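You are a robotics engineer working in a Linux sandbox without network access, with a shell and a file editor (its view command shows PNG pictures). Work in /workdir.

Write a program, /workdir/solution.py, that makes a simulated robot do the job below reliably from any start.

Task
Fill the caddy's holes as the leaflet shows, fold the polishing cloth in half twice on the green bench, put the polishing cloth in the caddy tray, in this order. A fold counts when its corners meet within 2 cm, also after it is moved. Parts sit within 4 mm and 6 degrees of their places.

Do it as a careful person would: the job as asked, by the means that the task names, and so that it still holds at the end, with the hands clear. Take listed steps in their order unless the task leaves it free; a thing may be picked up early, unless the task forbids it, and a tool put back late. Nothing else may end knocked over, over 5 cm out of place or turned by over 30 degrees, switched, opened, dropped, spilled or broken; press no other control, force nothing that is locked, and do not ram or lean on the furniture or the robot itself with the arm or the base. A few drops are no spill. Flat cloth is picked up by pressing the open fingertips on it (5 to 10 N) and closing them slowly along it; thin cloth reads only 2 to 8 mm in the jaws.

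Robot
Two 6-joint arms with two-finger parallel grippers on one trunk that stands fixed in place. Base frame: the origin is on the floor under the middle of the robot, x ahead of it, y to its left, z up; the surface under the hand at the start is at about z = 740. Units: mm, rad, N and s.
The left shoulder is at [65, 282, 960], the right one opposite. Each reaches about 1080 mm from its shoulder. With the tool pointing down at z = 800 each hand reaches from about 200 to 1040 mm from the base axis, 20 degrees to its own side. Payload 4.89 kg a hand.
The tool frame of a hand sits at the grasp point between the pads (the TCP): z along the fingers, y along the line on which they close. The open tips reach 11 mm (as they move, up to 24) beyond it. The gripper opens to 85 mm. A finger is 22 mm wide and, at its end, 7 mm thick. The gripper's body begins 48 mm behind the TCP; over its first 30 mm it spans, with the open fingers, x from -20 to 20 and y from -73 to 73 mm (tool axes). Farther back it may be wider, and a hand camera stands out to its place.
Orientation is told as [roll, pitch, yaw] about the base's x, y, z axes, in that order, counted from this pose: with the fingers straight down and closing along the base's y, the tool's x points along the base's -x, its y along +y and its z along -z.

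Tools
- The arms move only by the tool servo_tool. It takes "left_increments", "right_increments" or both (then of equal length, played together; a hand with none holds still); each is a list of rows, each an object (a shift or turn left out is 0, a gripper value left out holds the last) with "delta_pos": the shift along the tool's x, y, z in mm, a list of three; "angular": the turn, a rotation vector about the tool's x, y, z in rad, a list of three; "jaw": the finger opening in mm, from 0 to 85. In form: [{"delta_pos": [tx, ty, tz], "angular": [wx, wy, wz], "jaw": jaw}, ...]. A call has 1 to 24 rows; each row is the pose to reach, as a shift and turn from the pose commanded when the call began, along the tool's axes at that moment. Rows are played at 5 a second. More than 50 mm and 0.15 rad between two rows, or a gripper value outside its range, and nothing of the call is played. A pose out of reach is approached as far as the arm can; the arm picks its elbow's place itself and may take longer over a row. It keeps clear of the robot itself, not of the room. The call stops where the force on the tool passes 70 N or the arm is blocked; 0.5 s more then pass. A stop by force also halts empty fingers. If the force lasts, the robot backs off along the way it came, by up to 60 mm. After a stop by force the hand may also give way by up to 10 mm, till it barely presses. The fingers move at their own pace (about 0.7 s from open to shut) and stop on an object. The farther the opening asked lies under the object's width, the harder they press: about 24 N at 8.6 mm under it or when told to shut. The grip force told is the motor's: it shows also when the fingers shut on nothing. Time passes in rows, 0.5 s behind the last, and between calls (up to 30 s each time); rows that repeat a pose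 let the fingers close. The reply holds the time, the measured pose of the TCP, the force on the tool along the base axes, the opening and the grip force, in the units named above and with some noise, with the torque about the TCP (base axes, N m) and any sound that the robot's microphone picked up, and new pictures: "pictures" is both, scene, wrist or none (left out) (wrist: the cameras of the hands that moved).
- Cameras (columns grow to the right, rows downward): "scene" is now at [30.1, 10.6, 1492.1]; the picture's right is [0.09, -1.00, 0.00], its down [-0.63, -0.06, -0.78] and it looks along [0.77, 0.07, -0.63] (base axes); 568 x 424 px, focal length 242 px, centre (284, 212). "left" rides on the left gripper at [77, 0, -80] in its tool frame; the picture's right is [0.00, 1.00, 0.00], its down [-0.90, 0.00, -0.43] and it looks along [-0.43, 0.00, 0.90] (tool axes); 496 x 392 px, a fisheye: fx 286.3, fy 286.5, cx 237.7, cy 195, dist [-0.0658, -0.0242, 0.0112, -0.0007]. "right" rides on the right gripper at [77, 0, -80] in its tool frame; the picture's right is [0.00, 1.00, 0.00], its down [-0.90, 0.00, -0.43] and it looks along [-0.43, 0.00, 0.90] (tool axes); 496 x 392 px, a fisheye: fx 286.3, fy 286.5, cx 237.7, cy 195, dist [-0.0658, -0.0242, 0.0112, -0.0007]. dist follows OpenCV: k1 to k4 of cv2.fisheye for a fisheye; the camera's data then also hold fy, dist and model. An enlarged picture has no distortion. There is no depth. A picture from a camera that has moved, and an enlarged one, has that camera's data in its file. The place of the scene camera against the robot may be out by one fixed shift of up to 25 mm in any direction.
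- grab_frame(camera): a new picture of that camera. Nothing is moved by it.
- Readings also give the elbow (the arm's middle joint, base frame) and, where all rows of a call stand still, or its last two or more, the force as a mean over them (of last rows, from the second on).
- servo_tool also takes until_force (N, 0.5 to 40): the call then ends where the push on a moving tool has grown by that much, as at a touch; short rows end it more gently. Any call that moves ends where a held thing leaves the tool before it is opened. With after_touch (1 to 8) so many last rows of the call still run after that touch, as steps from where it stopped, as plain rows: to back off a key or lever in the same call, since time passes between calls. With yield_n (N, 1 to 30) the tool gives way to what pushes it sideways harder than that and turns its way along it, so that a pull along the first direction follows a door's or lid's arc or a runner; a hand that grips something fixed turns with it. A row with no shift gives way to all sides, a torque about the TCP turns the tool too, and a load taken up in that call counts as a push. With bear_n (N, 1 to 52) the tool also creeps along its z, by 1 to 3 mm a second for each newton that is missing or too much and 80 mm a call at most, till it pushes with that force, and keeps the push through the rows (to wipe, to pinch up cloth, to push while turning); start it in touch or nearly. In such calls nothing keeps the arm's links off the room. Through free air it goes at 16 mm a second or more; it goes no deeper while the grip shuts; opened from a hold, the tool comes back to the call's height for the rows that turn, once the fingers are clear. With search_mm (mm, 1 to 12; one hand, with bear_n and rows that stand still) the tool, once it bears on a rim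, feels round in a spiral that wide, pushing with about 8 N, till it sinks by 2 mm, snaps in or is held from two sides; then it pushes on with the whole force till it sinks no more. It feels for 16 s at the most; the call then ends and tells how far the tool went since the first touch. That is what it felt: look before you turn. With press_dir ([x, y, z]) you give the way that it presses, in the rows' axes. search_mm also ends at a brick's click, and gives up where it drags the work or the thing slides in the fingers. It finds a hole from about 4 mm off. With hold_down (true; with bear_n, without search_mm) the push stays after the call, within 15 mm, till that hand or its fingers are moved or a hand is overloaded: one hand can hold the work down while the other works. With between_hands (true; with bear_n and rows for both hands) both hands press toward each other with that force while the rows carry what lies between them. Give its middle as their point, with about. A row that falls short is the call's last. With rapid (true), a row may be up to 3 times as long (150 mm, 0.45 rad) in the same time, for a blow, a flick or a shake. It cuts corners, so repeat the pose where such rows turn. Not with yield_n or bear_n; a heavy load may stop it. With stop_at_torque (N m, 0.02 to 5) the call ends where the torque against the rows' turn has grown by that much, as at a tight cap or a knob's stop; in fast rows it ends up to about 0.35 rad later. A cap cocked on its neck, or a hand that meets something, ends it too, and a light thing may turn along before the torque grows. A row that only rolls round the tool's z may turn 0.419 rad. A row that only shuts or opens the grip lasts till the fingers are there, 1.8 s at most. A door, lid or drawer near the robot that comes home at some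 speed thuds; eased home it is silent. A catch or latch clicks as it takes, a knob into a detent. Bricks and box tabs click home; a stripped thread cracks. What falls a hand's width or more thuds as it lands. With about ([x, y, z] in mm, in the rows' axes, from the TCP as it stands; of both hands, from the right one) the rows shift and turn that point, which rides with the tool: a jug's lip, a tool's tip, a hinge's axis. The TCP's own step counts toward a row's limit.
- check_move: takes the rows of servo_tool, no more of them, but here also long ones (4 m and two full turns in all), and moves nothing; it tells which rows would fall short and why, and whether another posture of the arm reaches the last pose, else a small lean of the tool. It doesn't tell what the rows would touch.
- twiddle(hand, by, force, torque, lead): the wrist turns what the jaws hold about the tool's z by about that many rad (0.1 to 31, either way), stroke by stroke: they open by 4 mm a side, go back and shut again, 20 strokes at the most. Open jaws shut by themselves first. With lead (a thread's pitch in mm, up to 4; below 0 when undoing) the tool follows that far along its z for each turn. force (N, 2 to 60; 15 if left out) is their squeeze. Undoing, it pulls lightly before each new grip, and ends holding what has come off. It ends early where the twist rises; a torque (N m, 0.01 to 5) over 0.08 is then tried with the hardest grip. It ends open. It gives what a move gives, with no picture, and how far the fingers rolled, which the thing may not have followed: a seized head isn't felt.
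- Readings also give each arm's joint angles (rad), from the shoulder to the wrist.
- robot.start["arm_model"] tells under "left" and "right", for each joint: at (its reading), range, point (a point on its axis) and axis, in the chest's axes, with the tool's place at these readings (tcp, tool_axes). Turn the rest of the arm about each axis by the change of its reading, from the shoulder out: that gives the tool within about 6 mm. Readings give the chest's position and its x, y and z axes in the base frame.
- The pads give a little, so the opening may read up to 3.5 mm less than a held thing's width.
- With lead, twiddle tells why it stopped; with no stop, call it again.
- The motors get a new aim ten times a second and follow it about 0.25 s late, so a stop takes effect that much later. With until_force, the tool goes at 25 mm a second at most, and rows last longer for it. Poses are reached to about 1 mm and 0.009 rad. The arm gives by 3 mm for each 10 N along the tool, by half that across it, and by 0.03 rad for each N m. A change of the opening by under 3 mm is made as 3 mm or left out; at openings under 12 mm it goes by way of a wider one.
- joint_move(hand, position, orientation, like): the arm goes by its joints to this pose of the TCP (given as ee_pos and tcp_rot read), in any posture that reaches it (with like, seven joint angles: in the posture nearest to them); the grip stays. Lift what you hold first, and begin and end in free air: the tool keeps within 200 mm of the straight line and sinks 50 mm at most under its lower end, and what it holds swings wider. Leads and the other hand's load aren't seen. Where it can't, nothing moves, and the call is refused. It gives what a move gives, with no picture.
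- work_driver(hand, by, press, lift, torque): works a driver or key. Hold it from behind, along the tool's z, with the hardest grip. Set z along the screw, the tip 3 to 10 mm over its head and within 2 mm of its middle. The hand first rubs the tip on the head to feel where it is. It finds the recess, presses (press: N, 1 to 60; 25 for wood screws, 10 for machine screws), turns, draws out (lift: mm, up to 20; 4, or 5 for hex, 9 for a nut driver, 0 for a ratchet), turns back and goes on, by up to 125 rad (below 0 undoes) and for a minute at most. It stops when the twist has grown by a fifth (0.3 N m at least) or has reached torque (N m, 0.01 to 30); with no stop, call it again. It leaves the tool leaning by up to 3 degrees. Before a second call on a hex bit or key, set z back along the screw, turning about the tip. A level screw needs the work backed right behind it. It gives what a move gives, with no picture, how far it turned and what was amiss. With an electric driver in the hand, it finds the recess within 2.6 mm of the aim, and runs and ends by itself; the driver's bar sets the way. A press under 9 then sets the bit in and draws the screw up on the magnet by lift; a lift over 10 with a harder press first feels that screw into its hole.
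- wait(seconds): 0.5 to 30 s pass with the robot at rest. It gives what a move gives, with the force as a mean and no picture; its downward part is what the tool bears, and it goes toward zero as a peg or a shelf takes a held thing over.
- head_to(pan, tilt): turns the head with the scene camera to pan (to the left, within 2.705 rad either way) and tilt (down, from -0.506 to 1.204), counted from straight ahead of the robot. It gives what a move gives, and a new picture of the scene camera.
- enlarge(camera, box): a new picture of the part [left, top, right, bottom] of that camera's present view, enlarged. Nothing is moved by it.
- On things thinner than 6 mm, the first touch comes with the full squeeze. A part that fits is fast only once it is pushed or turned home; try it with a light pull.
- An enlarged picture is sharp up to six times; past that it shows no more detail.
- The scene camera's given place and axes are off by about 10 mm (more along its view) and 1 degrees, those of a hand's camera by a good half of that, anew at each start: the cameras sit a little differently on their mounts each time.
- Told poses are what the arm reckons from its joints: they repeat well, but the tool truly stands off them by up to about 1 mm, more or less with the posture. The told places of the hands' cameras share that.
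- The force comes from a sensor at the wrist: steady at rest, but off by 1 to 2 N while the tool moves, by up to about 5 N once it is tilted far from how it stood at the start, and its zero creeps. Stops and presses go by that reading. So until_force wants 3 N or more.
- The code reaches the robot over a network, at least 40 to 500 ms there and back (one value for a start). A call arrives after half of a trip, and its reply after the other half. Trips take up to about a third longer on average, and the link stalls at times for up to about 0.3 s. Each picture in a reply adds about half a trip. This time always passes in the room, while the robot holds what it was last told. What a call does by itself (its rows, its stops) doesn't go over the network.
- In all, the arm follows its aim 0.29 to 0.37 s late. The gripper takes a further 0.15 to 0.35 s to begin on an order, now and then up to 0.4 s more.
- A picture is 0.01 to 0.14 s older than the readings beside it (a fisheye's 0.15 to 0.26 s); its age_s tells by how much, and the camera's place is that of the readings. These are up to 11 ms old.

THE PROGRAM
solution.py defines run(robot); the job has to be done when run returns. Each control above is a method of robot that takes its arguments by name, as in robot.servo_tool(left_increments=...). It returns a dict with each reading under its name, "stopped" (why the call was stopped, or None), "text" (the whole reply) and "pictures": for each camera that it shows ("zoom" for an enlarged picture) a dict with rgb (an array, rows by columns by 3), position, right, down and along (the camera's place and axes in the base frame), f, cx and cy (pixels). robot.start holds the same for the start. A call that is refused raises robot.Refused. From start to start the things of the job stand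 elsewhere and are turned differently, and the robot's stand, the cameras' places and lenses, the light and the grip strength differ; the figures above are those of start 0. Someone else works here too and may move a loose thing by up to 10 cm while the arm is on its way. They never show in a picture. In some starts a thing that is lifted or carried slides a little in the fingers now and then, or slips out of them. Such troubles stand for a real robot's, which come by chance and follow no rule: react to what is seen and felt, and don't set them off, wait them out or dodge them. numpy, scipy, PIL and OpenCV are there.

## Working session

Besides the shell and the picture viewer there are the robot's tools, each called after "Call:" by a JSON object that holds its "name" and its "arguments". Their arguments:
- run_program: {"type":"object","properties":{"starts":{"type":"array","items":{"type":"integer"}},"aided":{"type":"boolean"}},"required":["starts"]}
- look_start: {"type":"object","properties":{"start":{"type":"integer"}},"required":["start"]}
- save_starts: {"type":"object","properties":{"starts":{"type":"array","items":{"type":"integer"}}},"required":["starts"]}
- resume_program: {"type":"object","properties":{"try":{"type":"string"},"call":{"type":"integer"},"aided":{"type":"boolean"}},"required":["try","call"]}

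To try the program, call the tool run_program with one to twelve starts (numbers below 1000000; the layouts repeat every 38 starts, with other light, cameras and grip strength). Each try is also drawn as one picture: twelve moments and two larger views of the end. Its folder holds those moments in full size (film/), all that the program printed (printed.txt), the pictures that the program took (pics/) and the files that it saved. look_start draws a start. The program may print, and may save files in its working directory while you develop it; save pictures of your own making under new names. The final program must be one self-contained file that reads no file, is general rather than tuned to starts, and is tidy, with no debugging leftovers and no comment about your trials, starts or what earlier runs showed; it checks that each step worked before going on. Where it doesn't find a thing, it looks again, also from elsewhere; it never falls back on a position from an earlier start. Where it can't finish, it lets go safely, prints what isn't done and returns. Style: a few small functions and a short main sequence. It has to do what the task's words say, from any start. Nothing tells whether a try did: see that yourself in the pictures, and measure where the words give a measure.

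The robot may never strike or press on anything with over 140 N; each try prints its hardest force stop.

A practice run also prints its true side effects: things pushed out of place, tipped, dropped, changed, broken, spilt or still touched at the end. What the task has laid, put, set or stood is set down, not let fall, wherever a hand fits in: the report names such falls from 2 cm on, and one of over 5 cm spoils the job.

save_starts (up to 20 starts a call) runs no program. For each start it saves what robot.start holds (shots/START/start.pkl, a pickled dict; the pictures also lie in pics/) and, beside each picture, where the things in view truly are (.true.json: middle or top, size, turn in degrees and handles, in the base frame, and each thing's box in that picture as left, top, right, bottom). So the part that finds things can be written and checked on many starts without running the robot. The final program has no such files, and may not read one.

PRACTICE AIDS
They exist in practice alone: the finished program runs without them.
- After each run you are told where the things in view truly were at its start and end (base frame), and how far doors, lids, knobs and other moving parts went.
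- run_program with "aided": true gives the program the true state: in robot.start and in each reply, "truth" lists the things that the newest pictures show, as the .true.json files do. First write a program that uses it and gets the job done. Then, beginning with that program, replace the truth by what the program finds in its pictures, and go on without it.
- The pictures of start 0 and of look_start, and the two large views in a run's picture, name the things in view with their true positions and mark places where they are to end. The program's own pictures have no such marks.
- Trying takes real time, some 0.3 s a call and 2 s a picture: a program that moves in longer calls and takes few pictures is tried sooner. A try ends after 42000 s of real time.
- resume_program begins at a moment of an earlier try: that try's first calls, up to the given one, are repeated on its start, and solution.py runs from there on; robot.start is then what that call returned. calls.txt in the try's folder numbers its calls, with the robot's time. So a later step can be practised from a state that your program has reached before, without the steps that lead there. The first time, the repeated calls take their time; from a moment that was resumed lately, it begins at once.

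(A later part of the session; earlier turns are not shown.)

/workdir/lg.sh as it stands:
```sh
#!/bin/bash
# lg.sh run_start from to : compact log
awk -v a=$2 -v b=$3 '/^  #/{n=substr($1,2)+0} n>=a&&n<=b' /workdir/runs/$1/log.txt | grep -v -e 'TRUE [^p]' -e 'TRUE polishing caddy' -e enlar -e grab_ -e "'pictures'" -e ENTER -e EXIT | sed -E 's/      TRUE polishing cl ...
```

View /workdir/view/a.png

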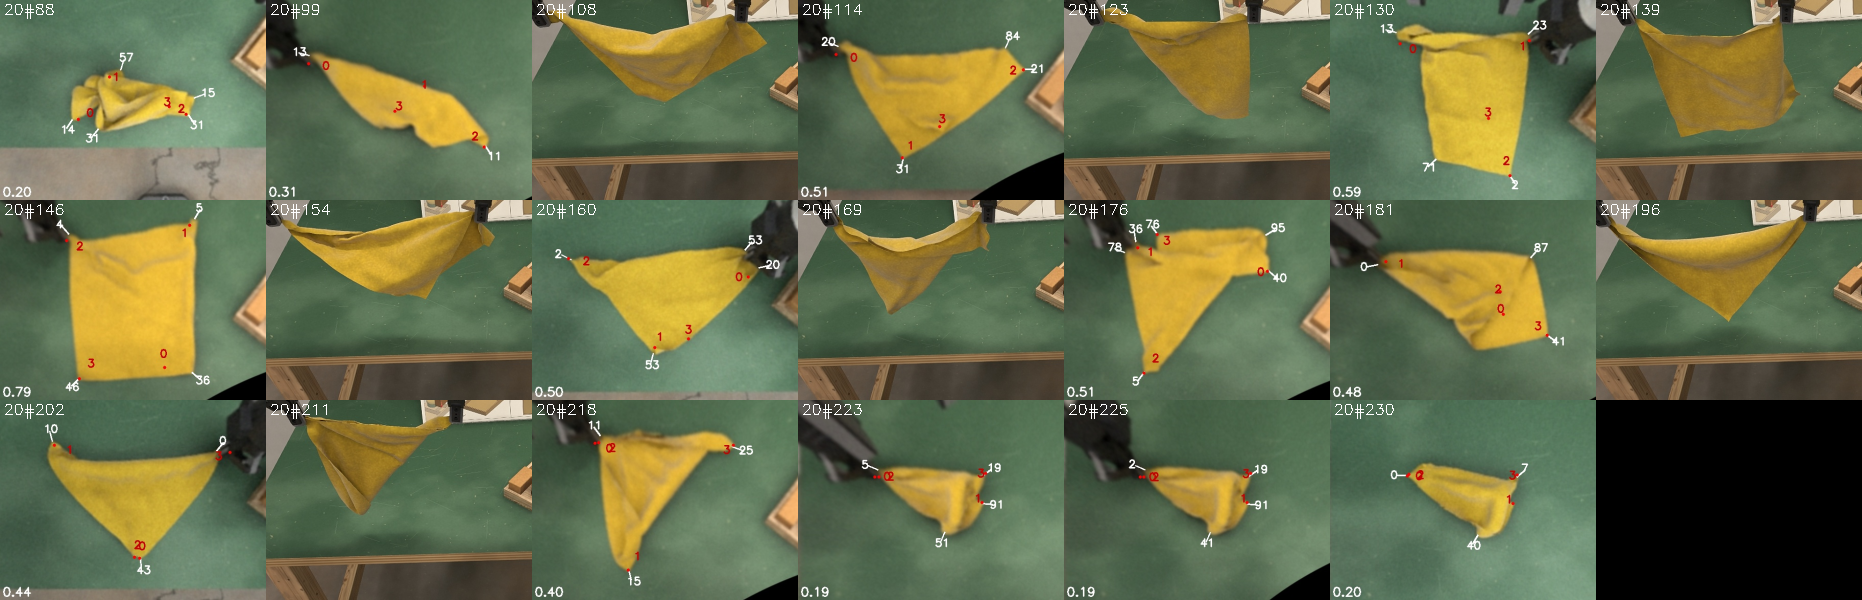

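```bash
cd /workdir && ./lg.sh 082_start20 234 240 | cut -c1-170 | head -14; grep -n "plan beeswax" runs/082_start21/log.txt; awk '/plan beeswax/{c++} c>=1' runs/082_start21/log.txt | tail -48 | sed 's/ t=[^ ]*//; s/, /,/g' | cut -c1-190; cat src/b_models.py | sed -n 18,59p
```

```text
  #234 L6 [758 282 766] a-28 F[0.5 0.4 -0.1] w43 {'until_force': 6}
   T 871,424,745 | 813,218,741 | 874,421,745 | 872,210,750
  #235 L18 [758 283 765] a-28 F[0.8 2.1 7.0] w4.8 {'bear_n': 7}
   T 846,421,753 | 807,212,741 | 865,420,742 | 881,210,750
  #236 L2 [757 282 766] a-28 w4.4 
   T 840,421,754 | 807,212,741 | 859,420,743 | 882,210,750
  #237 R1 [540 -520 1119] a0 w29 
  #238 L24 [607 100 1080] a-90 w4.1 
   T 605,85,895 | 594,108,1006 | 641,90,831 | 710,61,792
  #239 L18 [867 422 773] a-90 w4.1 
   T 737,357,741 | 818,391,743 | 799,244,741 | 861,200,740
CRASH Traceback (most recent call last):
  File "solution.py",line 1463,in run
    try: _run(spy)
99:plan beeswax jar True 11.47 right 5.0 [918.2  -8.5 740. ] [ 874.  -340.6  746. ]
135:plan beeswax jar True 6.1 right 0.0 [ 879.5 -341.8  746. ] [ 871.7 -345.3  746. ]
      TRUE beeswax jar [874.0,-343.0,792.0] -169.0 9
searched [ 0.3  1.  13.7]
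  #98 servo R3 [875.3 -342.6 826.7] [ 0  0 39] F[0.1 -0.3 -1.8] w56.9 g24 
      TRUE beeswax jar [875.0,-344.0,810.0] -169.0 9
  #99 servo R2 [871.0 -345.2 824.6] [-1  0 40] F[0.2 -0.2 -1.8] w56.9 g24 
      TRUE beeswax jar [870.0,-347.0,808.0] -169.0 9
  #100 servo R1 [872.3 -345.0 825.0] [ 0  0 39] F[0.1 -0.2 -1.3] w56.9 g24 
      TRUE beeswax jar [872.0,-347.0,808.0] -169.0 8
  #101 servo R17 [872.7 -344.8 810.0] [ 0  0 39] F[0.8 0.3 -0.4] w56.9 g23 {'until_force': 4} stopped in row 10 (right hand): touch
      TRUE beeswax jar [872.0,-347.0,793.0] -169.0 8
depth [ 0.8  0.2 14.8]
  #102 servo R8 [873.1 -344.1 809.3] [ 0  0 39] F[2.5 0.8 5.9] w56.5 g23 {'bear_n': 8}
      TRUE beeswax jar [872.0,-346.0,793.0] -168.0 9
searched [ 1.2  0.9 14.1]
  #103 servo R3 [871.9 -344.8 826.8] [ 0  0 39] F[0.0 -0.3 -2.0] w56.5 g23 
      TRUE beeswax jar [871.0,-347.0,810.0] -168.0 8
  #104 servo R2 [875.4 -342.8 825.6] [ 0  0 39] F[-0.2 -0.3 -1.5] w56.5 g23 
      TRUE beeswax jar [874.0,-345.0,809.0] -168.0 8
  #105 servo R1 [874.3 -341.6 824.1] [ 0  0 40] F[0.3 -0.3 -1.3] w56.5 g23 
      TRUE beeswax jar [873.0,-344.0,808.0] -167.0 8
  #106 servo R17 [874.9 -341.7 808.4] [ 0  0 40] F[0.1 -0.2 -0.2] w56.5 g23 {'until_force': 4} stopped in row 11 (right hand): touch
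      TRUE beeswax jar [874.0,-344.0,792.0] -167.0 8
depth [ 0.   0.5 13.2]
  #107 servo R8 [875.8 -340.6 806.9] [ 0  0 40] F[1.6 2.3 6.0] w56.5 g22 {'bear_n': 8}
      TRUE beeswax jar [874.0,-343.0,790.0] -166.0 10
searched [ 0.9  1.6 11.7]
  #108 servo R3 [874.6 -342.1 826.3] [ 0  0 40] F[0.5 0.1 -1.9] w56.5 g22 
      TRUE beeswax jar [873.0,-344.0,810.0] -166.0 10
  #109 servo R5 [874.8 -342.1 916.7] [ 0  0 40] F[-0.1 -0.4 -1.8] w56.5 g22 
      TRUE beeswax jar [873.0,-345.0,900.0] -166.0 10
  #110 servo R16 [880.2 -343.1 810.2] [  0   0 -50] F[-0.6 -3.3 3.2] w56.2 g22 
      TRUE beeswax jar [878.0,-342.0,794.0] 104.0 10
  #111 servo R13 [880.3 -342.9 810.3] [  0  -1 -50] F[-0.6 -2.0 -0.1] w56.2 g22 {'until_force': 4} stopped in row 2 (right hand): touch
      TRUE shellac bottle [884.0,-239.0,804.0] -89.0 0
      TRUE beeswax jar [878.0,-341.0,794.0] 104.0 10
  #112 servo R2 [879.6 -341.8 810.4] [  0   0 -50] F[0.1 -0.2 -0.2] w68.4 g0 
      TRUE beeswax jar [879.0,-346.0,782.0] 90.0 32
  #113 servo R4 [879.5 -341.8 905.3] [  0   0 -50] F[0.2 -0.2 -1.0] w68.4 g0 
  #114 servo L8 [720.3 221.2 1200.9] [0 0 0] F[0.8 -0.1 0.9] w85.3 g0 R8 [721.4 -220.3 1200.1] [0 0 0] F[0.4 0.0 -0.7] w85.3 g0 
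  #115 servo L1 [720.1 220.3 1200.7] [0 0 0] F[0.4 0.7 0.9] w85.3 g0 R1 [721.5 -220.1 1199.8] [0 0 0] F[0.5 -0.2 -0.5] w85.3 g0 {'pictures': 'wrist'}
  #116 servo L4 [800.2 149.9 1060.4] [0 0 0] F[1.0 0.1 0.5] w85.3 g0 R4 [799.2 -150.7 1061.4] [0 0 0] F[0.3 0.1 -0.5] w85.3 g0 
  #117 servo L1 [800.1 149.9 1060.5] [0 0 0] F[0.9 0.1 0.3] w85.3 g0 R1 [799.2 -150.7 1061.7] [0 0 0] F[0.3 -0.1 -0.3] w85.3 g0 {'pictures': 'wrist'}
  #118 servo L7 [760.2 429.2 1100.7] [0 0 0] F[1.3 0.3 1.0] w85.3 g0 R7 [760.1 -429.4 1099.7] [0 0 0] F[0.2 0.3 -0.1] w85.3 g0 
  #119 servo L1 [760.2 429.2 1100.7] [0 0 0] F[0.9 0.1 1.0] w85.3 g0 R1 [760.1 -429.4 1099.8] [0 0 0] F[0.5 0.1 0.0] w85.3 g0 {'pictures': 'wrist'}
  #120 servo L7 [600.3 160.0 1078.4] [0 0 0] F[0.3 0.1 1.1] w85.3 g0 R7 [600.7 -159.4 1079.4] [0 0 0] F[0.0 -0.6 -0.4] w85.3 g0 
  #121 servo L1 [600.7 160.4 1078.4] [0 0 0] F[0.1 0.1 0.7] w85.3 g0 R1 [600.6 -159.3 1079.5] [0 0 0] F[0.1 -0.7 -0.3] w85.3 g0 {'pictures': 'wrist'}
PRINT Not done: not found: beeswax jar
  #122 servo L9 [539.0 520.0 1121.3] [0 0 0] F[0.2 -0.5 0.8] w85.3 g0 R9 [538.7 -520.3 1120.3] [0 0 0] F[0.0 0.2 -0.4] w85.3 g0 
    """A round shape from bands (lower z, its radius, upper z, its radius, colour)."""
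    return [(np.r_[ring(r0, z0), ring(r1, z1)], colour) for z0, r0, z1, r1, colour in bands]


def caddy_shape():
    """The outer box, the tray's floor, the rims, the rack and the rack's four holes."""
    shade = (120, 95, 68)
    pieces = [(np.r_[oblong(220, 303, 0), oblong(220, 303, RIM)], shade),
              (oblong(204, 209, FLOOR, y=TRAY[1]), (175, 155, 115)),
              (oblong(220, 8, RIM, y=-147.5), WOOD), (oblong(220, 86, RIM, y=RACK), WOOD)]
    pieces += [(oblong(8, 303, RIM, x), WOOD) for x in (-106, 106)]
    pieces += [(ring(radius, RIM, x, RACK), shade) for radius, x in ((23, -79), (15, -31), (28, 24))]
    return pieces + [(oblong(38, 72, RIM, 83, RACK), shade)]


def block_shape():
    """The cork block, and its faces, of which the upper one shows lighter."""
    corners = np.r_[oblong(36, 70, 0), oblong(36, 70, 45)]
    return [(corners, (135, 90, 52))] + [(corners[axis == end], (195, 140, 88)) for axis in corners.T for end in set(axis)]


RIM, FLOOR, RACK, TRAY = 28.0, 6.0, 108.5, (0.0, -39.0, 6.0)

# period: the turn after which a thing looks the same again (0 if it is round); width: between
# the jaws; grip: the height at which it is held; hole: its place along the caddy's rack.
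Thing = namedtuple("Thing", "name period width grip hole shape")
CADDY = Thing("caddy", 2 * np.pi, None, None, None, caddy_shape())
PARTS = (  # in the leaflet's order
    Thing("shellac bottle", 0, 44, 76, -79, lathe(
        (0, 22, 28, 22, (50, 75, 45)), (28, 22, 67.5, 22, (200, 195, 175)),
        (67.5, 22, 75, 22, (85, 50, 22)), (75, 22, 90, 10, (100, 55, 20)),
        (100.5, 12.5, 116, 12.5, (35, 35, 38)))),
    Thing("oil dropper", 0, 28, 62, -31, lathe(
        (0, 14, 61.5, 14, (180, 185, 185)), (61.5, 14, 72, 8, (190, 195, 195)),
        (71.5, 8.5, 83.5, 8.5, (150, 35, 35)), (83.5, 3.5, 102, 2, (140, 28, 28)))),
    Thing("beeswax jar", 0, 56, 50, 24, lathe(
        (0, 27, 11.5, 27, (140, 150, 140)), (11.5, 27, 41.5, 27, (28, 65, 45)),
        (41.5, 28, 52.5, 28, (100, 85, 25)), (52.5, 28, 54, 26.5, (165, 125, 35)))),
    Thing("cork block", np.pi, 70, 43, 83, block_shape()),
)
```

View /workdir/runs/082_start21/film.png

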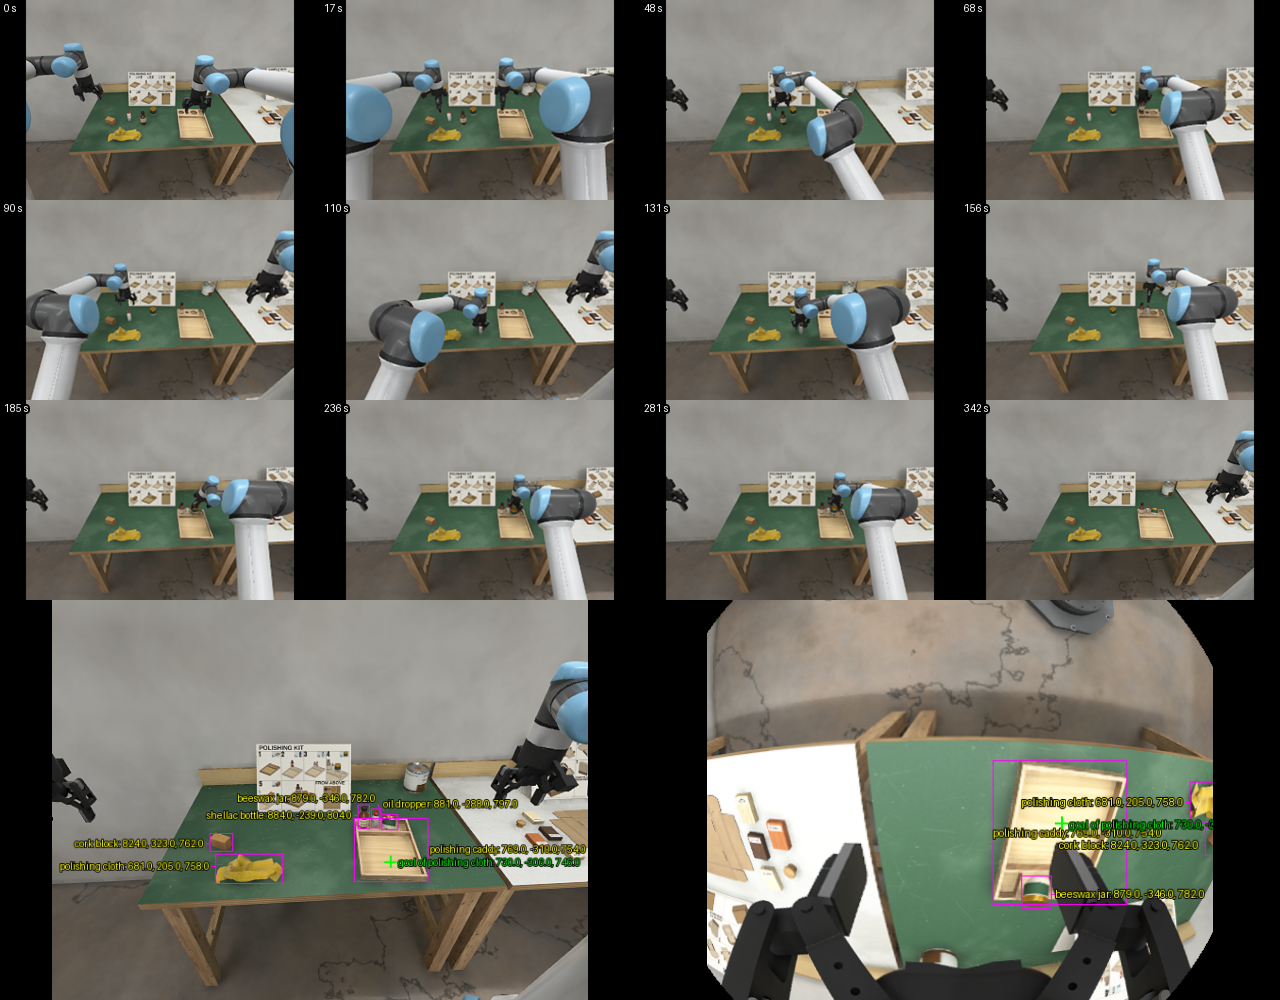

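```bash
cd /workdir && grep -E "^  #23[5-9] " runs/082_start20/log.txt | cut -c1-130; sed -n 99,152p runs/082_start21/log.txt | sed 's/ t=[^ ]*//; s/, /,/g; s/servo //' | cut -c1-170; cat runs/0[78]*_start*/log.txt | grep -E "w(1\.[0-9]|[2-9]\.[0-9]) g[0-5] " | sed 's/ t=[^ ]*//; s/F\[[^]]*\]//g' | cut -c1-150 | head -12
```

```text
  #235 servo t=630.7/1606 L18 [758.6 283.6 765.0] [  0   0 -28] F[0.8 2.1 7.0] w4.8 g8 {'bear_n': 7}
  #236 servo t=632.0/1612 L2 [757.9 282.6 766.6] [  0   0 -28] F[0.4 0.7 -0.5] w4.4 g5 
  #237 servo t=633.0/1616 R1 [540.6 -520.1 1119.8] [0 0 0] F[0.8 0.5 0.2] w29.9 g0 
  #238 servo t=638.8/1643 L24 [607.3 100.9 1080.0] [  0   0 -90] F[0.3 0.3 -0.5] w4.1 g6 
  #239 servo t=643.4/1660 L18 [867.4 422.5 773.9] [  0   0 -90] F[0.3 0.4 -1.0] w4.1 g5 
plan beeswax jar True 11.47 right 5.0 [918.2  -8.5 740. ] [ 874.  -340.6  746. ]
  #64 L11 [539.0 520.4 1120.1] [0 0 0] F[0.2 -0.3 0.2] w85.3 g0 R11 [920.0 -8.1 897.1] [  0 -20  15] F[-0.4 -0.1 -0.3] w85.3 g0 
  #65 R1 [920.2 -8.2 896.8] [  0 -20  15] F[-0.2 0.2 -0.5] w85.3 g0 {'pictures': 'wrist'}
  #66 R1 [919.1 -7.4 855.4] [  0 -20  15] F[0.0 0.3 -0.1] w79.9 g0 
  #67 R1 [919.0 -7.4 855.4] [  0 -20  15] F[-0.1 0.4 -0.3] w79.9 g0 {'pictures': 'wrist'}
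  #68 R8 [918.1 -5.9 789.7] [  0 -20  15] F[-0.2 0.0 -0.3] w79.9 g0 {'until_force': 6}
  #69 R1 [918.1 -5.9 789.7] [  0 -20  15] F[-0.1 0.2 -0.2] w79.9 g0 {'pictures': 'wrist'}
closer 0.7 [0.4 0.1 0. ]
  #70 R1 [919.3 -6.9 789.9] [  0 -20  15] F[-0.5 0.4 -0.2] w79.9 g0 
  #71 R4 [919.2 -6.9 790.0] [  0 -20  15] F[-1.0 0.2 0.6] w55.1 g24 
      TRUE beeswax jar [917.0,-7.0,767.0] 75.0 0
  #72 R8 [918.7 -7.0 929.8] [  0 -20  15] F[0.0 0.2 -2.4] w55.1 g24 
      TRUE beeswax jar [917.0,-7.0,907.0] 75.0 0
  #73 R13 [875.0 -340.2 831.4] [  0 -20  40] F[-0.2 0.2 -1.5] w55.1 g24 
      TRUE beeswax jar [873.0,-341.0,808.0] 100.0 0
  #74 R1 [875.1 -340.3 831.3] [  0 -20  40] F[-0.2 -0.1 -1.7] w55.1 g24 {'pictures': 'wrist'}
      TRUE beeswax jar [874.0,-342.0,808.0] 100.0 0
caddy fit 0.63 [ 768.5 -306.5  740. ] -94.97
  #75 R2 [875.2 -339.6 826.2] [  0 -20  40] F[-0.1 -0.2 -1.6] w55.1 g24 
      TRUE beeswax jar [874.0,-341.0,803.0] 100.0 0
  #76 R1 [874.1 -339.6 824.6] [  0 -20  40] F[0.2 -0.2 -1.5] w55.1 g24 
      TRUE beeswax jar [873.0,-341.0,802.0] 100.0 0
  #77 R17 [874.3 -339.2 817.6] [  1 -19  40] F[0.9 0.2 0.4] w55.1 g24 {'until_force': 4} stopped in row 7 (right hand): touch
      TRUE beeswax jar [873.0,-340.0,795.0] 100.0 1
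depth [-0.6  0.5 21.6]
  #78 R8 [879.7 -339.4 803.2] [  0 -21  39] F[0.0 -0.1 -0.2] w55.1 g25 {'bear_n': 8,'search_mm': 4} the right tool went since the first touch: [5.1,0.2,-14.5] stopped in 
      TRUE polishing caddy [767.0,-311.0,754.0] -95.0 0
      TRUE shellac bottle [883.0,-242.0,804.0] -90.0 0
      TRUE oil dropper [879.0,-291.0,797.0] -143.0 0
      TRUE beeswax jar [876.0,-343.0,781.0] 101.0 13
searched [4.8 0.3 7.2]
  #79 R2 [879.7 -339.4 803.2] [  0 -21  39] F[-0.1 -0.1 -0.3] w68.0 g0 
      TRUE oil dropper [879.0,-290.0,797.0] -144.0 0
  #80 R5 [879.7 -339.4 908.1] [  0 -21  39] F[0.2 0.0 -0.9] w68.0 g0 
  #81 L8 [719.6 220.1 1199.7] [0 0 0] F[0.8 0.3 -0.1] w85.3 g0 R8 [719.3 -219.8 1200.0] [0 0 0] F[0.1 -0.1 -0.6] w85.3 g0 
  #82 L1 [719.6 220.2 1199.7] [0 0 0] F[0.4 0.1 -0.1] w85.3 g0 R1 [719.4 -219.4 1199.8] [0 0 0] F[0.2 -0.2 -0.7] w85.3 g0 {'pictures': 'wrist'}
plan beeswax jar True 6.1 right 0.0 [ 879.5 -341.8  746. ] [ 871.7 -345.3  746. ]
  #83 L11 [540.4 519.4 1121.2] [0 0 0] F[0.9 -0.1 0.4] w85.3 g0 R11 [878.6 -340.7 895.6] [  0   1 -50] F[0.0 0.0 0.8] w85.3 g0 
  #84 R1 [879.1 -340.8 895.1] [  0   1 -50] F[0.1 -0.3 0.3] w85.3 g0 {'pictures': 'wrist'}
  #85 R1 [879.7 -340.6 860.7] [  0   0 -50] F[-0.3 -0.2 -0.1] w79.9 g0 
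  #86 R1 [879.6 -340.6 860.8] [  0   0 -50] F[-0.4 -0.2 -0.1] w79.9 g0 {'pictures': 'wrist'}
  #87 R8 [879.9 -341.8 796.5] [  0   0 -50] F[0.3 -0.2 0.2] w79.9 g0 {'until_force': 6}
  #88 R1 [879.8 -341.8 796.5] [  0   0 -50] F[0.3 -0.3 0.2] w79.9 g0 {'pictures': 'wrist'}
closer 0.44 [ 1.9 -0.   0. ]
  #89 R1 [880.2 -340.8 795.4] [  0   0 -50] F[0.3 0.2 -0.1] w79.9 g0 
  #90 R4 [880.0 -341.7 795.2] [  0   0 -50] F[-1.3 -2.8 -0.3] w58.0 g26 
      TRUE polishing caddy [769.0,-310.0,754.0] -95.0 0
      TRUE shellac bottle [884.0,-240.0,804.0] -89.0 0
      TRUE oil dropper [881.0,-288.0,797.0] -143.0 0
      TRUE beeswax jar [878.0,-341.0,779.0] 101.0 10
  #91 R7 [880.5 -342.2 915.4] [  0   0 -50] F[0.0 -0.2 -1.9] w57.2 g24 
      TRUE shellac bottle [884.0,-239.0,804.0] -89.0 0
      TRUE beeswax jar [878.0,-341.0,899.0] 101.0 9
  #92 R15 [872.3 -344.8 831.3] [ 0  0 39] F[0.1 -0.2 -1.3] w57.2 g24 
  #140 servo L17 [572.3 419.8 764.5] [  0   0 -22]  w2.3 g3 {'bear_n': 7}
  #141 servo L2 [571.9 419.6 767.6] [  0   0 -22]  w2.0 g3 
  #143 servo L24 [469.2 7.9 1084.4] [  0   0 -90]  w2.0 g4 
  #144 servo L21 [818.0 337.6 773.2] [  0   0 -90]  w2.0 g3 
  #151 servo R17 [583.5 60.8 765.7] [ 0  0 87]  w3.6 g5 {'bear_n': 7}
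  #152 servo R2 [583.6 59.7 767.1] [ 0  0 87]  w2.3 g2 
  #153 servo L16 [552.2 264.4 1091.6] [  0   0 -90]  w2.0 g3 R16 [552.7 -70.4 1091.1] [ 0  0 90]  w2.3 g2 
  #156 servo L24 [792.4 270.9 773.1] [  0   0 -90]  w2.0 g3 R24 [792.3 -62.1 773.9] [ 0  0 90]  w2.3 g2 
  #167 servo L16 [552.2 231.9 1092.2] [  0   0 -90]  w2.0 g3 R16 [551.3 -36.7 1091.3] [ 0  0 90]  w1.7 g10 
  #169 servo L24 [811.1 218.1 812.3] [  0   0 -90]  w2.0 g3 R24 [811.9 -46.8 813.4] [ 0  0 90]  w1.7 g10 
  #170 servo L2 [850.6 217.9 773.0] [  0   0 -90]  w2.0 g3 R2 [851.6 -46.6 774.0] [ 0  0 90]  w1.7 g10 
  #188 servo R2 [624.9 -49.2 767.1] [ 0  0 96]  w2.3 g3 
```

```bash
cd /workdir && wc -l src/*.py && cat build.sh && cat src/a_head.py src/e_rig.py
```

```text
   71 src/a_head.py
   59 src/b_models.py
  135 src/c_view.py
   66 src/d_calib.py
   20 src/e1.py
   22 src/e2.py
  180 src/e_rig.py
   70 src/exp_base.py
  304 src/f_parts.py
  612 src/g_cloth.py
   12 src/x1.py
   19 src/x2.py
   27 src/x3.py
   37 src/x4.py
   19 src/x5.py
   31 src/x6.py
    6 src/x7.py
   18 src/x8.py
   12 src/x9.py
   35 src/x_base.py
    9 src/y_main.py
   98 src/z_dev.py
 1862 total
#!/bin/bash
# build.sh main.py -> development build
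cd /workdir; cat src/a_head.py src/b_models.py src/c_view.py src/e_rig.py src/d_calib.py src/f_parts.py "$@" src/z_dev.py > solution.py; python3 -m py_compile solution.py; date
"""Packs the polishing kit: four parts go into the caddy's holes, then the cloth is spread,
folded twice and laid in the tray. Lengths are in mm, angles in rad, in the base frame."""
import contextlib
import itertools
from collections import namedtuple

import cv2
import numpy as np
from scipy.ndimage import gaussian_filter1d
from scipy.optimize import least_squares
from scipy.spatial.transform import Rotation

BENCH = 740.0
HANDS = ("left", "right")
SIDE = {"left": 1, "right": -1}
UP = np.array([0.0, 0.0, 1.0])
norm = np.linalg.norm


class Trouble(Exception):
    """A step did not work."""


# ---------------------------------------------------------------- geometry

class Pose(namedtuple("Pose", "p R")):
    """A position and a rotation matrix."""

    def at(self, points):
        return np.asarray(points, float) @ self.R.T + self.p

    def local(self, points):
        return (points - self.p) @ self.R

    def shifted(self, by):
        return Pose(self.p + by, self.R)


def joined(outer, inner):
    return Pose(outer.at(inner.p), outer.R @ inner.R)


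def relative(outer, pose):
    return Pose(outer.local(pose.p), outer.R.T @ pose.R)


def turn(angle, axis=UP):
    return Rotation.from_rotvec(angle * np.asarray(axis, float)).as_matrix()


def xyz(point, z=0.0):
    return np.array([point[0], point[1], z], float)


def unit(v):
    return v / (norm(v, axis=-1, keepdims=True) + 1e-9)


def heading(v):
    return np.arctan2(v[1], v[0])


def wrap(angle):
    return (angle + np.pi) % (2 * np.pi) - np.pi


def tool(point, yaw=0.0, pitch=0.0):
    """A hand's pose. With no yaw and pitch the fingers point down and close along y."""
    return Pose(np.array(point, float), turn(yaw) @ turn(np.pi + pitch, (0, 1, 0)))


# ---------------------------------------------------------------- the arms

def arm_plane(hand, pose):
    """The heading of the plane in which the arm lies, how far the arm is stretched (at most 817)
    and the way from the wrist to the joint before it."""
    wrist = pose.at((0, 0, -242)) - (60, 420 * SIDE[hand], 960)
    azimuth = heading(wrist) + SIDE[hand] * np.arcsin(134 / max(norm(wrist[:2]), 134))
    lateral = turn(azimuth)[:, 1]
    link = -100 * unit(np.cross(pose.R[:, 2], lateral))
    return azimuth, norm(wrist + link + 134 * SIDE[hand] * lateral), link


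def angles(hand, pose):
    """Roll, pitch and yaw of a hand; the yaw is the one that the wrist gets to without winding up."""
    roll, pitch, yaw = Rotation.from_matrix(pose.R @ tool(UP).R.T).as_euler("xyz")
    azimuth = arm_plane(hand, pose)[0]
    return np.array([roll, pitch, azimuth + wrap(yaw - azimuth)])


def orientation(roll_pitch_yaw):
    return Rotation.from_euler("xyz", roll_pitch_yaw).as_matrix() @ tool(UP).R


def twist(hand, pose):
    """How far the wrist is turned from its middle."""
    return abs(wrap(heading(-pose.R[:, 0]) - arm_plane(hand, pose)[0]))


def cramped(hand, pose):
    """Whether the wrist is so near to its shoulder that the arm would meet the trunk."""
    return norm(pose.at((0, 0, -242))[:2] - (60, 420 * SIDE[hand])) < 295


def reaches(hand, pose):
    return arm_plane(hand, pose)[1] < 803 and twist(hand, pose) < 2.7 and not cramped(hand, pose)


def leaned(hand, pose):
    """The pose, leant about the fingertips as little as the arm's reach requires."""
    axis = turn(arm_plane(hand, pose)[0])[:, 1] * (1 if cramped(hand, pose) else -1)
    for lean in np.arange(0, 0.9, 0.03):
        leant = spun(pose, lean, axis, (0, 0, tips(0))).shifted(11 * np.sin(lean) * UP)
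        if arm_plane(hand, leant)[1] < 803 and not cramped(hand, leant):
            break
    return leant


def tips(jaw):
    """How far the fingertips reach beyond the TCP."""
    return 24 - 13 * (jaw / 85) ** 3


def body(hand, pose, jaw):
    """A hand with its camera and wrist, taken as a few balls: (centres, radii)."""
    end = tips(jaw)
    balls = np.array([(0, 0, -242, 56), (0, 0, -242, 54), (0, 0, -170, 45), (0, 0, -115, 42), (0, 0, -72, 24),
                      (86, 0, -98, 34)]
                     + [(x, side * y, z, r) for side in (-1, 1) for x, y, z, r in (
                         (-6, jaw / 2 + 4, end - 5, 5), (6, jaw / 2 + 4, end - 5, 5),
                         (0, jaw / 2 + 9, end - 25, 12), (0, jaw / 2 + 16, end - 50, 18), (0, 48, -66, 22))])
    centres = pose.at(balls[:, :3])
    centres[0] += arm_plane(hand, pose)[2]
    return centres, balls[:, 3]


def clearance(hand, pose, jaw, points):
    """The least gap between a hand and the points."""
    centres, radii = body(hand, pose, jaw)
    return (norm(centres[:, None] - points, axis=2).min(1) - radii).min()


def apart(poses, jaw):
    """The least gap between the two hands or, as seen from above, between a wrist and the other arm."""
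    (a, radii), (b, _) = (body(hand, poses[hand], jaw) for hand in HANDS)
    arms = np.r_[np.linspace(a[1], (65, 282, 0), 16) - b[1], np.linspace(b[1], (65, -282, 0), 16) - a[1]]
    return min((norm(a[:, None] - b, axis=2) - radii - radii[:, None]).min(), norm(arms[:, :2], axis=1).min() - 110)


def steps(routes, step):
    """The hands' poses at short, common steps along their routes."""
    stops = np.array([[np.r_[pose.p, angles(hand, pose)] for pose in route]
                      for hand, route in routes.items()]).swapaxes(0, 1)
    path = []
    for a, b in zip(stops, stops[1:]):
        count = max(norm((b - a)[:, :3], axis=1).max() / step, np.abs(b - a)[:, 3:].sum(1).max() / 0.14)
        path += list(np.linspace(a, b, int(count) + 2)[1:])
    return [{hand: Pose(q[:3], orientation(q[3:])) for hand, q in zip(routes, stop)} for stop in path]


def row(base, pose, jaw):
    change = relative(base, pose)
    return {"delta_pos": change.p.tolist(), "angular": Rotation.from_matrix(change.R).as_rotvec().tolist(),
            **({} if jaw is None else {"jaw": float(jaw)})}


class Rig:
    """The robot, with its latest readings."""

    def __init__(self, robot):
        self.robot, self.now = robot, dict(robot.start)
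        self.mounts = {hand: np.zeros(6) for hand in HANDS}
        self.grips = {}

    def call(self, control, **arguments):
        try:
            reply = getattr(self.robot, control)(**arguments)
        except self.robot.Refused as refusal:
            raise Trouble(f"the robot refused: {refusal}") from refusal
        self.now.update(reply)
        return reply

    def pose(self, hand):
        return Pose(np.array(self.now[hand + "_ee_pos"], float), orientation(self.now[hand + "_tcp_rot"]))

    def poses(self):
        return {hand: self.pose(hand) for hand in HANDS}

    def width(self, hand):
        return self.now[hand + "_grip_width"]

    def holds(self, hand):
        return self.now[hand + "_gripper_force"] > 5 and self.width(hand) > 0.2

    def rows(self, rows, **options):
        return self.call("servo_tool", **{hand + "_increments": rows[hand] for hand in rows}, **options)

    def jaws(self, hands, openings, **options):
        self.rows({hand: [{"jaw": float(w)} for w in openings] for hand in hands}, **options)

    def can_move(self, routes):
        rows = {hand + "_increments": [row(self.pose(hand), pose, None) for pose in routes[hand]] for hand in routes}
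        return "fall short" not in self.call("check_move", **rows)["text"]

    def move(self, routes, step=45, jaw=None, **options):
        """Takes the hands in step through their lists of poses. Tells whether a touch ended the move."""
        loaded = [hand for hand in routes if jaw is None and self.holds(hand)]
        bases = self.poses()
        path = steps({hand: [bases[hand], *route] for hand, route in routes.items()}, step)
        while path:
            leg = path[:24]
            rows = {hand: [row(bases[hand], stop[hand], jaw) for stop in leg] for hand in routes}
            stopped = self.rows(rows, **options)["stopped"]
            if not stopped:
                bases, path = leg[-1], path[24:]
            elif "left the tool" in stopped and all(map(self.holds, loaded)):  # loose cloth has slid off a finger
                bases = self.poses()
                done = np.argmin([sum(norm(stop[hand].p - bases[hand].p) for hand in routes) for stop in leg])
                path = path[max(done, 1):]
            elif "until_force" in options:
                return True
            else:
                raise Trouble(stopped)
        return False

    def rise(self, hands, by, step=30):
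        self.move({hand: [self.pose(hand).shifted(by * UP)] for hand in hands}, step)

    def views(self, hands):
        """Pictures from these hands' cameras, taken once they are at rest."""
        pictures = self.rows({hand: [{}] for hand in hands}, pictures="wrist")["pictures"]
        return [View(pictures[hand], self.mounts[hand]) for hand in hands]

    def view(self, hand):
        return self.views([hand])[0]


def parked(hand):
    return tool((540, 520 * SIDE[hand], 1120))


def approach(rig, poses, jaw=85):
    """Brings open hands down to these poses from above; a hand that has none gets out of the way."""
    routes = {hand: [parked(hand)] * 2 for hand in HANDS}
    for hand, pose in poses.items():
        here = rig.pose(hand).p
        above = pose.shifted(0.25 * (here - pose.p))
        routes[hand] = [Pose(xyz(above.p, max(above.p[2], BENCH + 190)), pose.R), pose]
    rig.move(routes, jaw=jaw)
```

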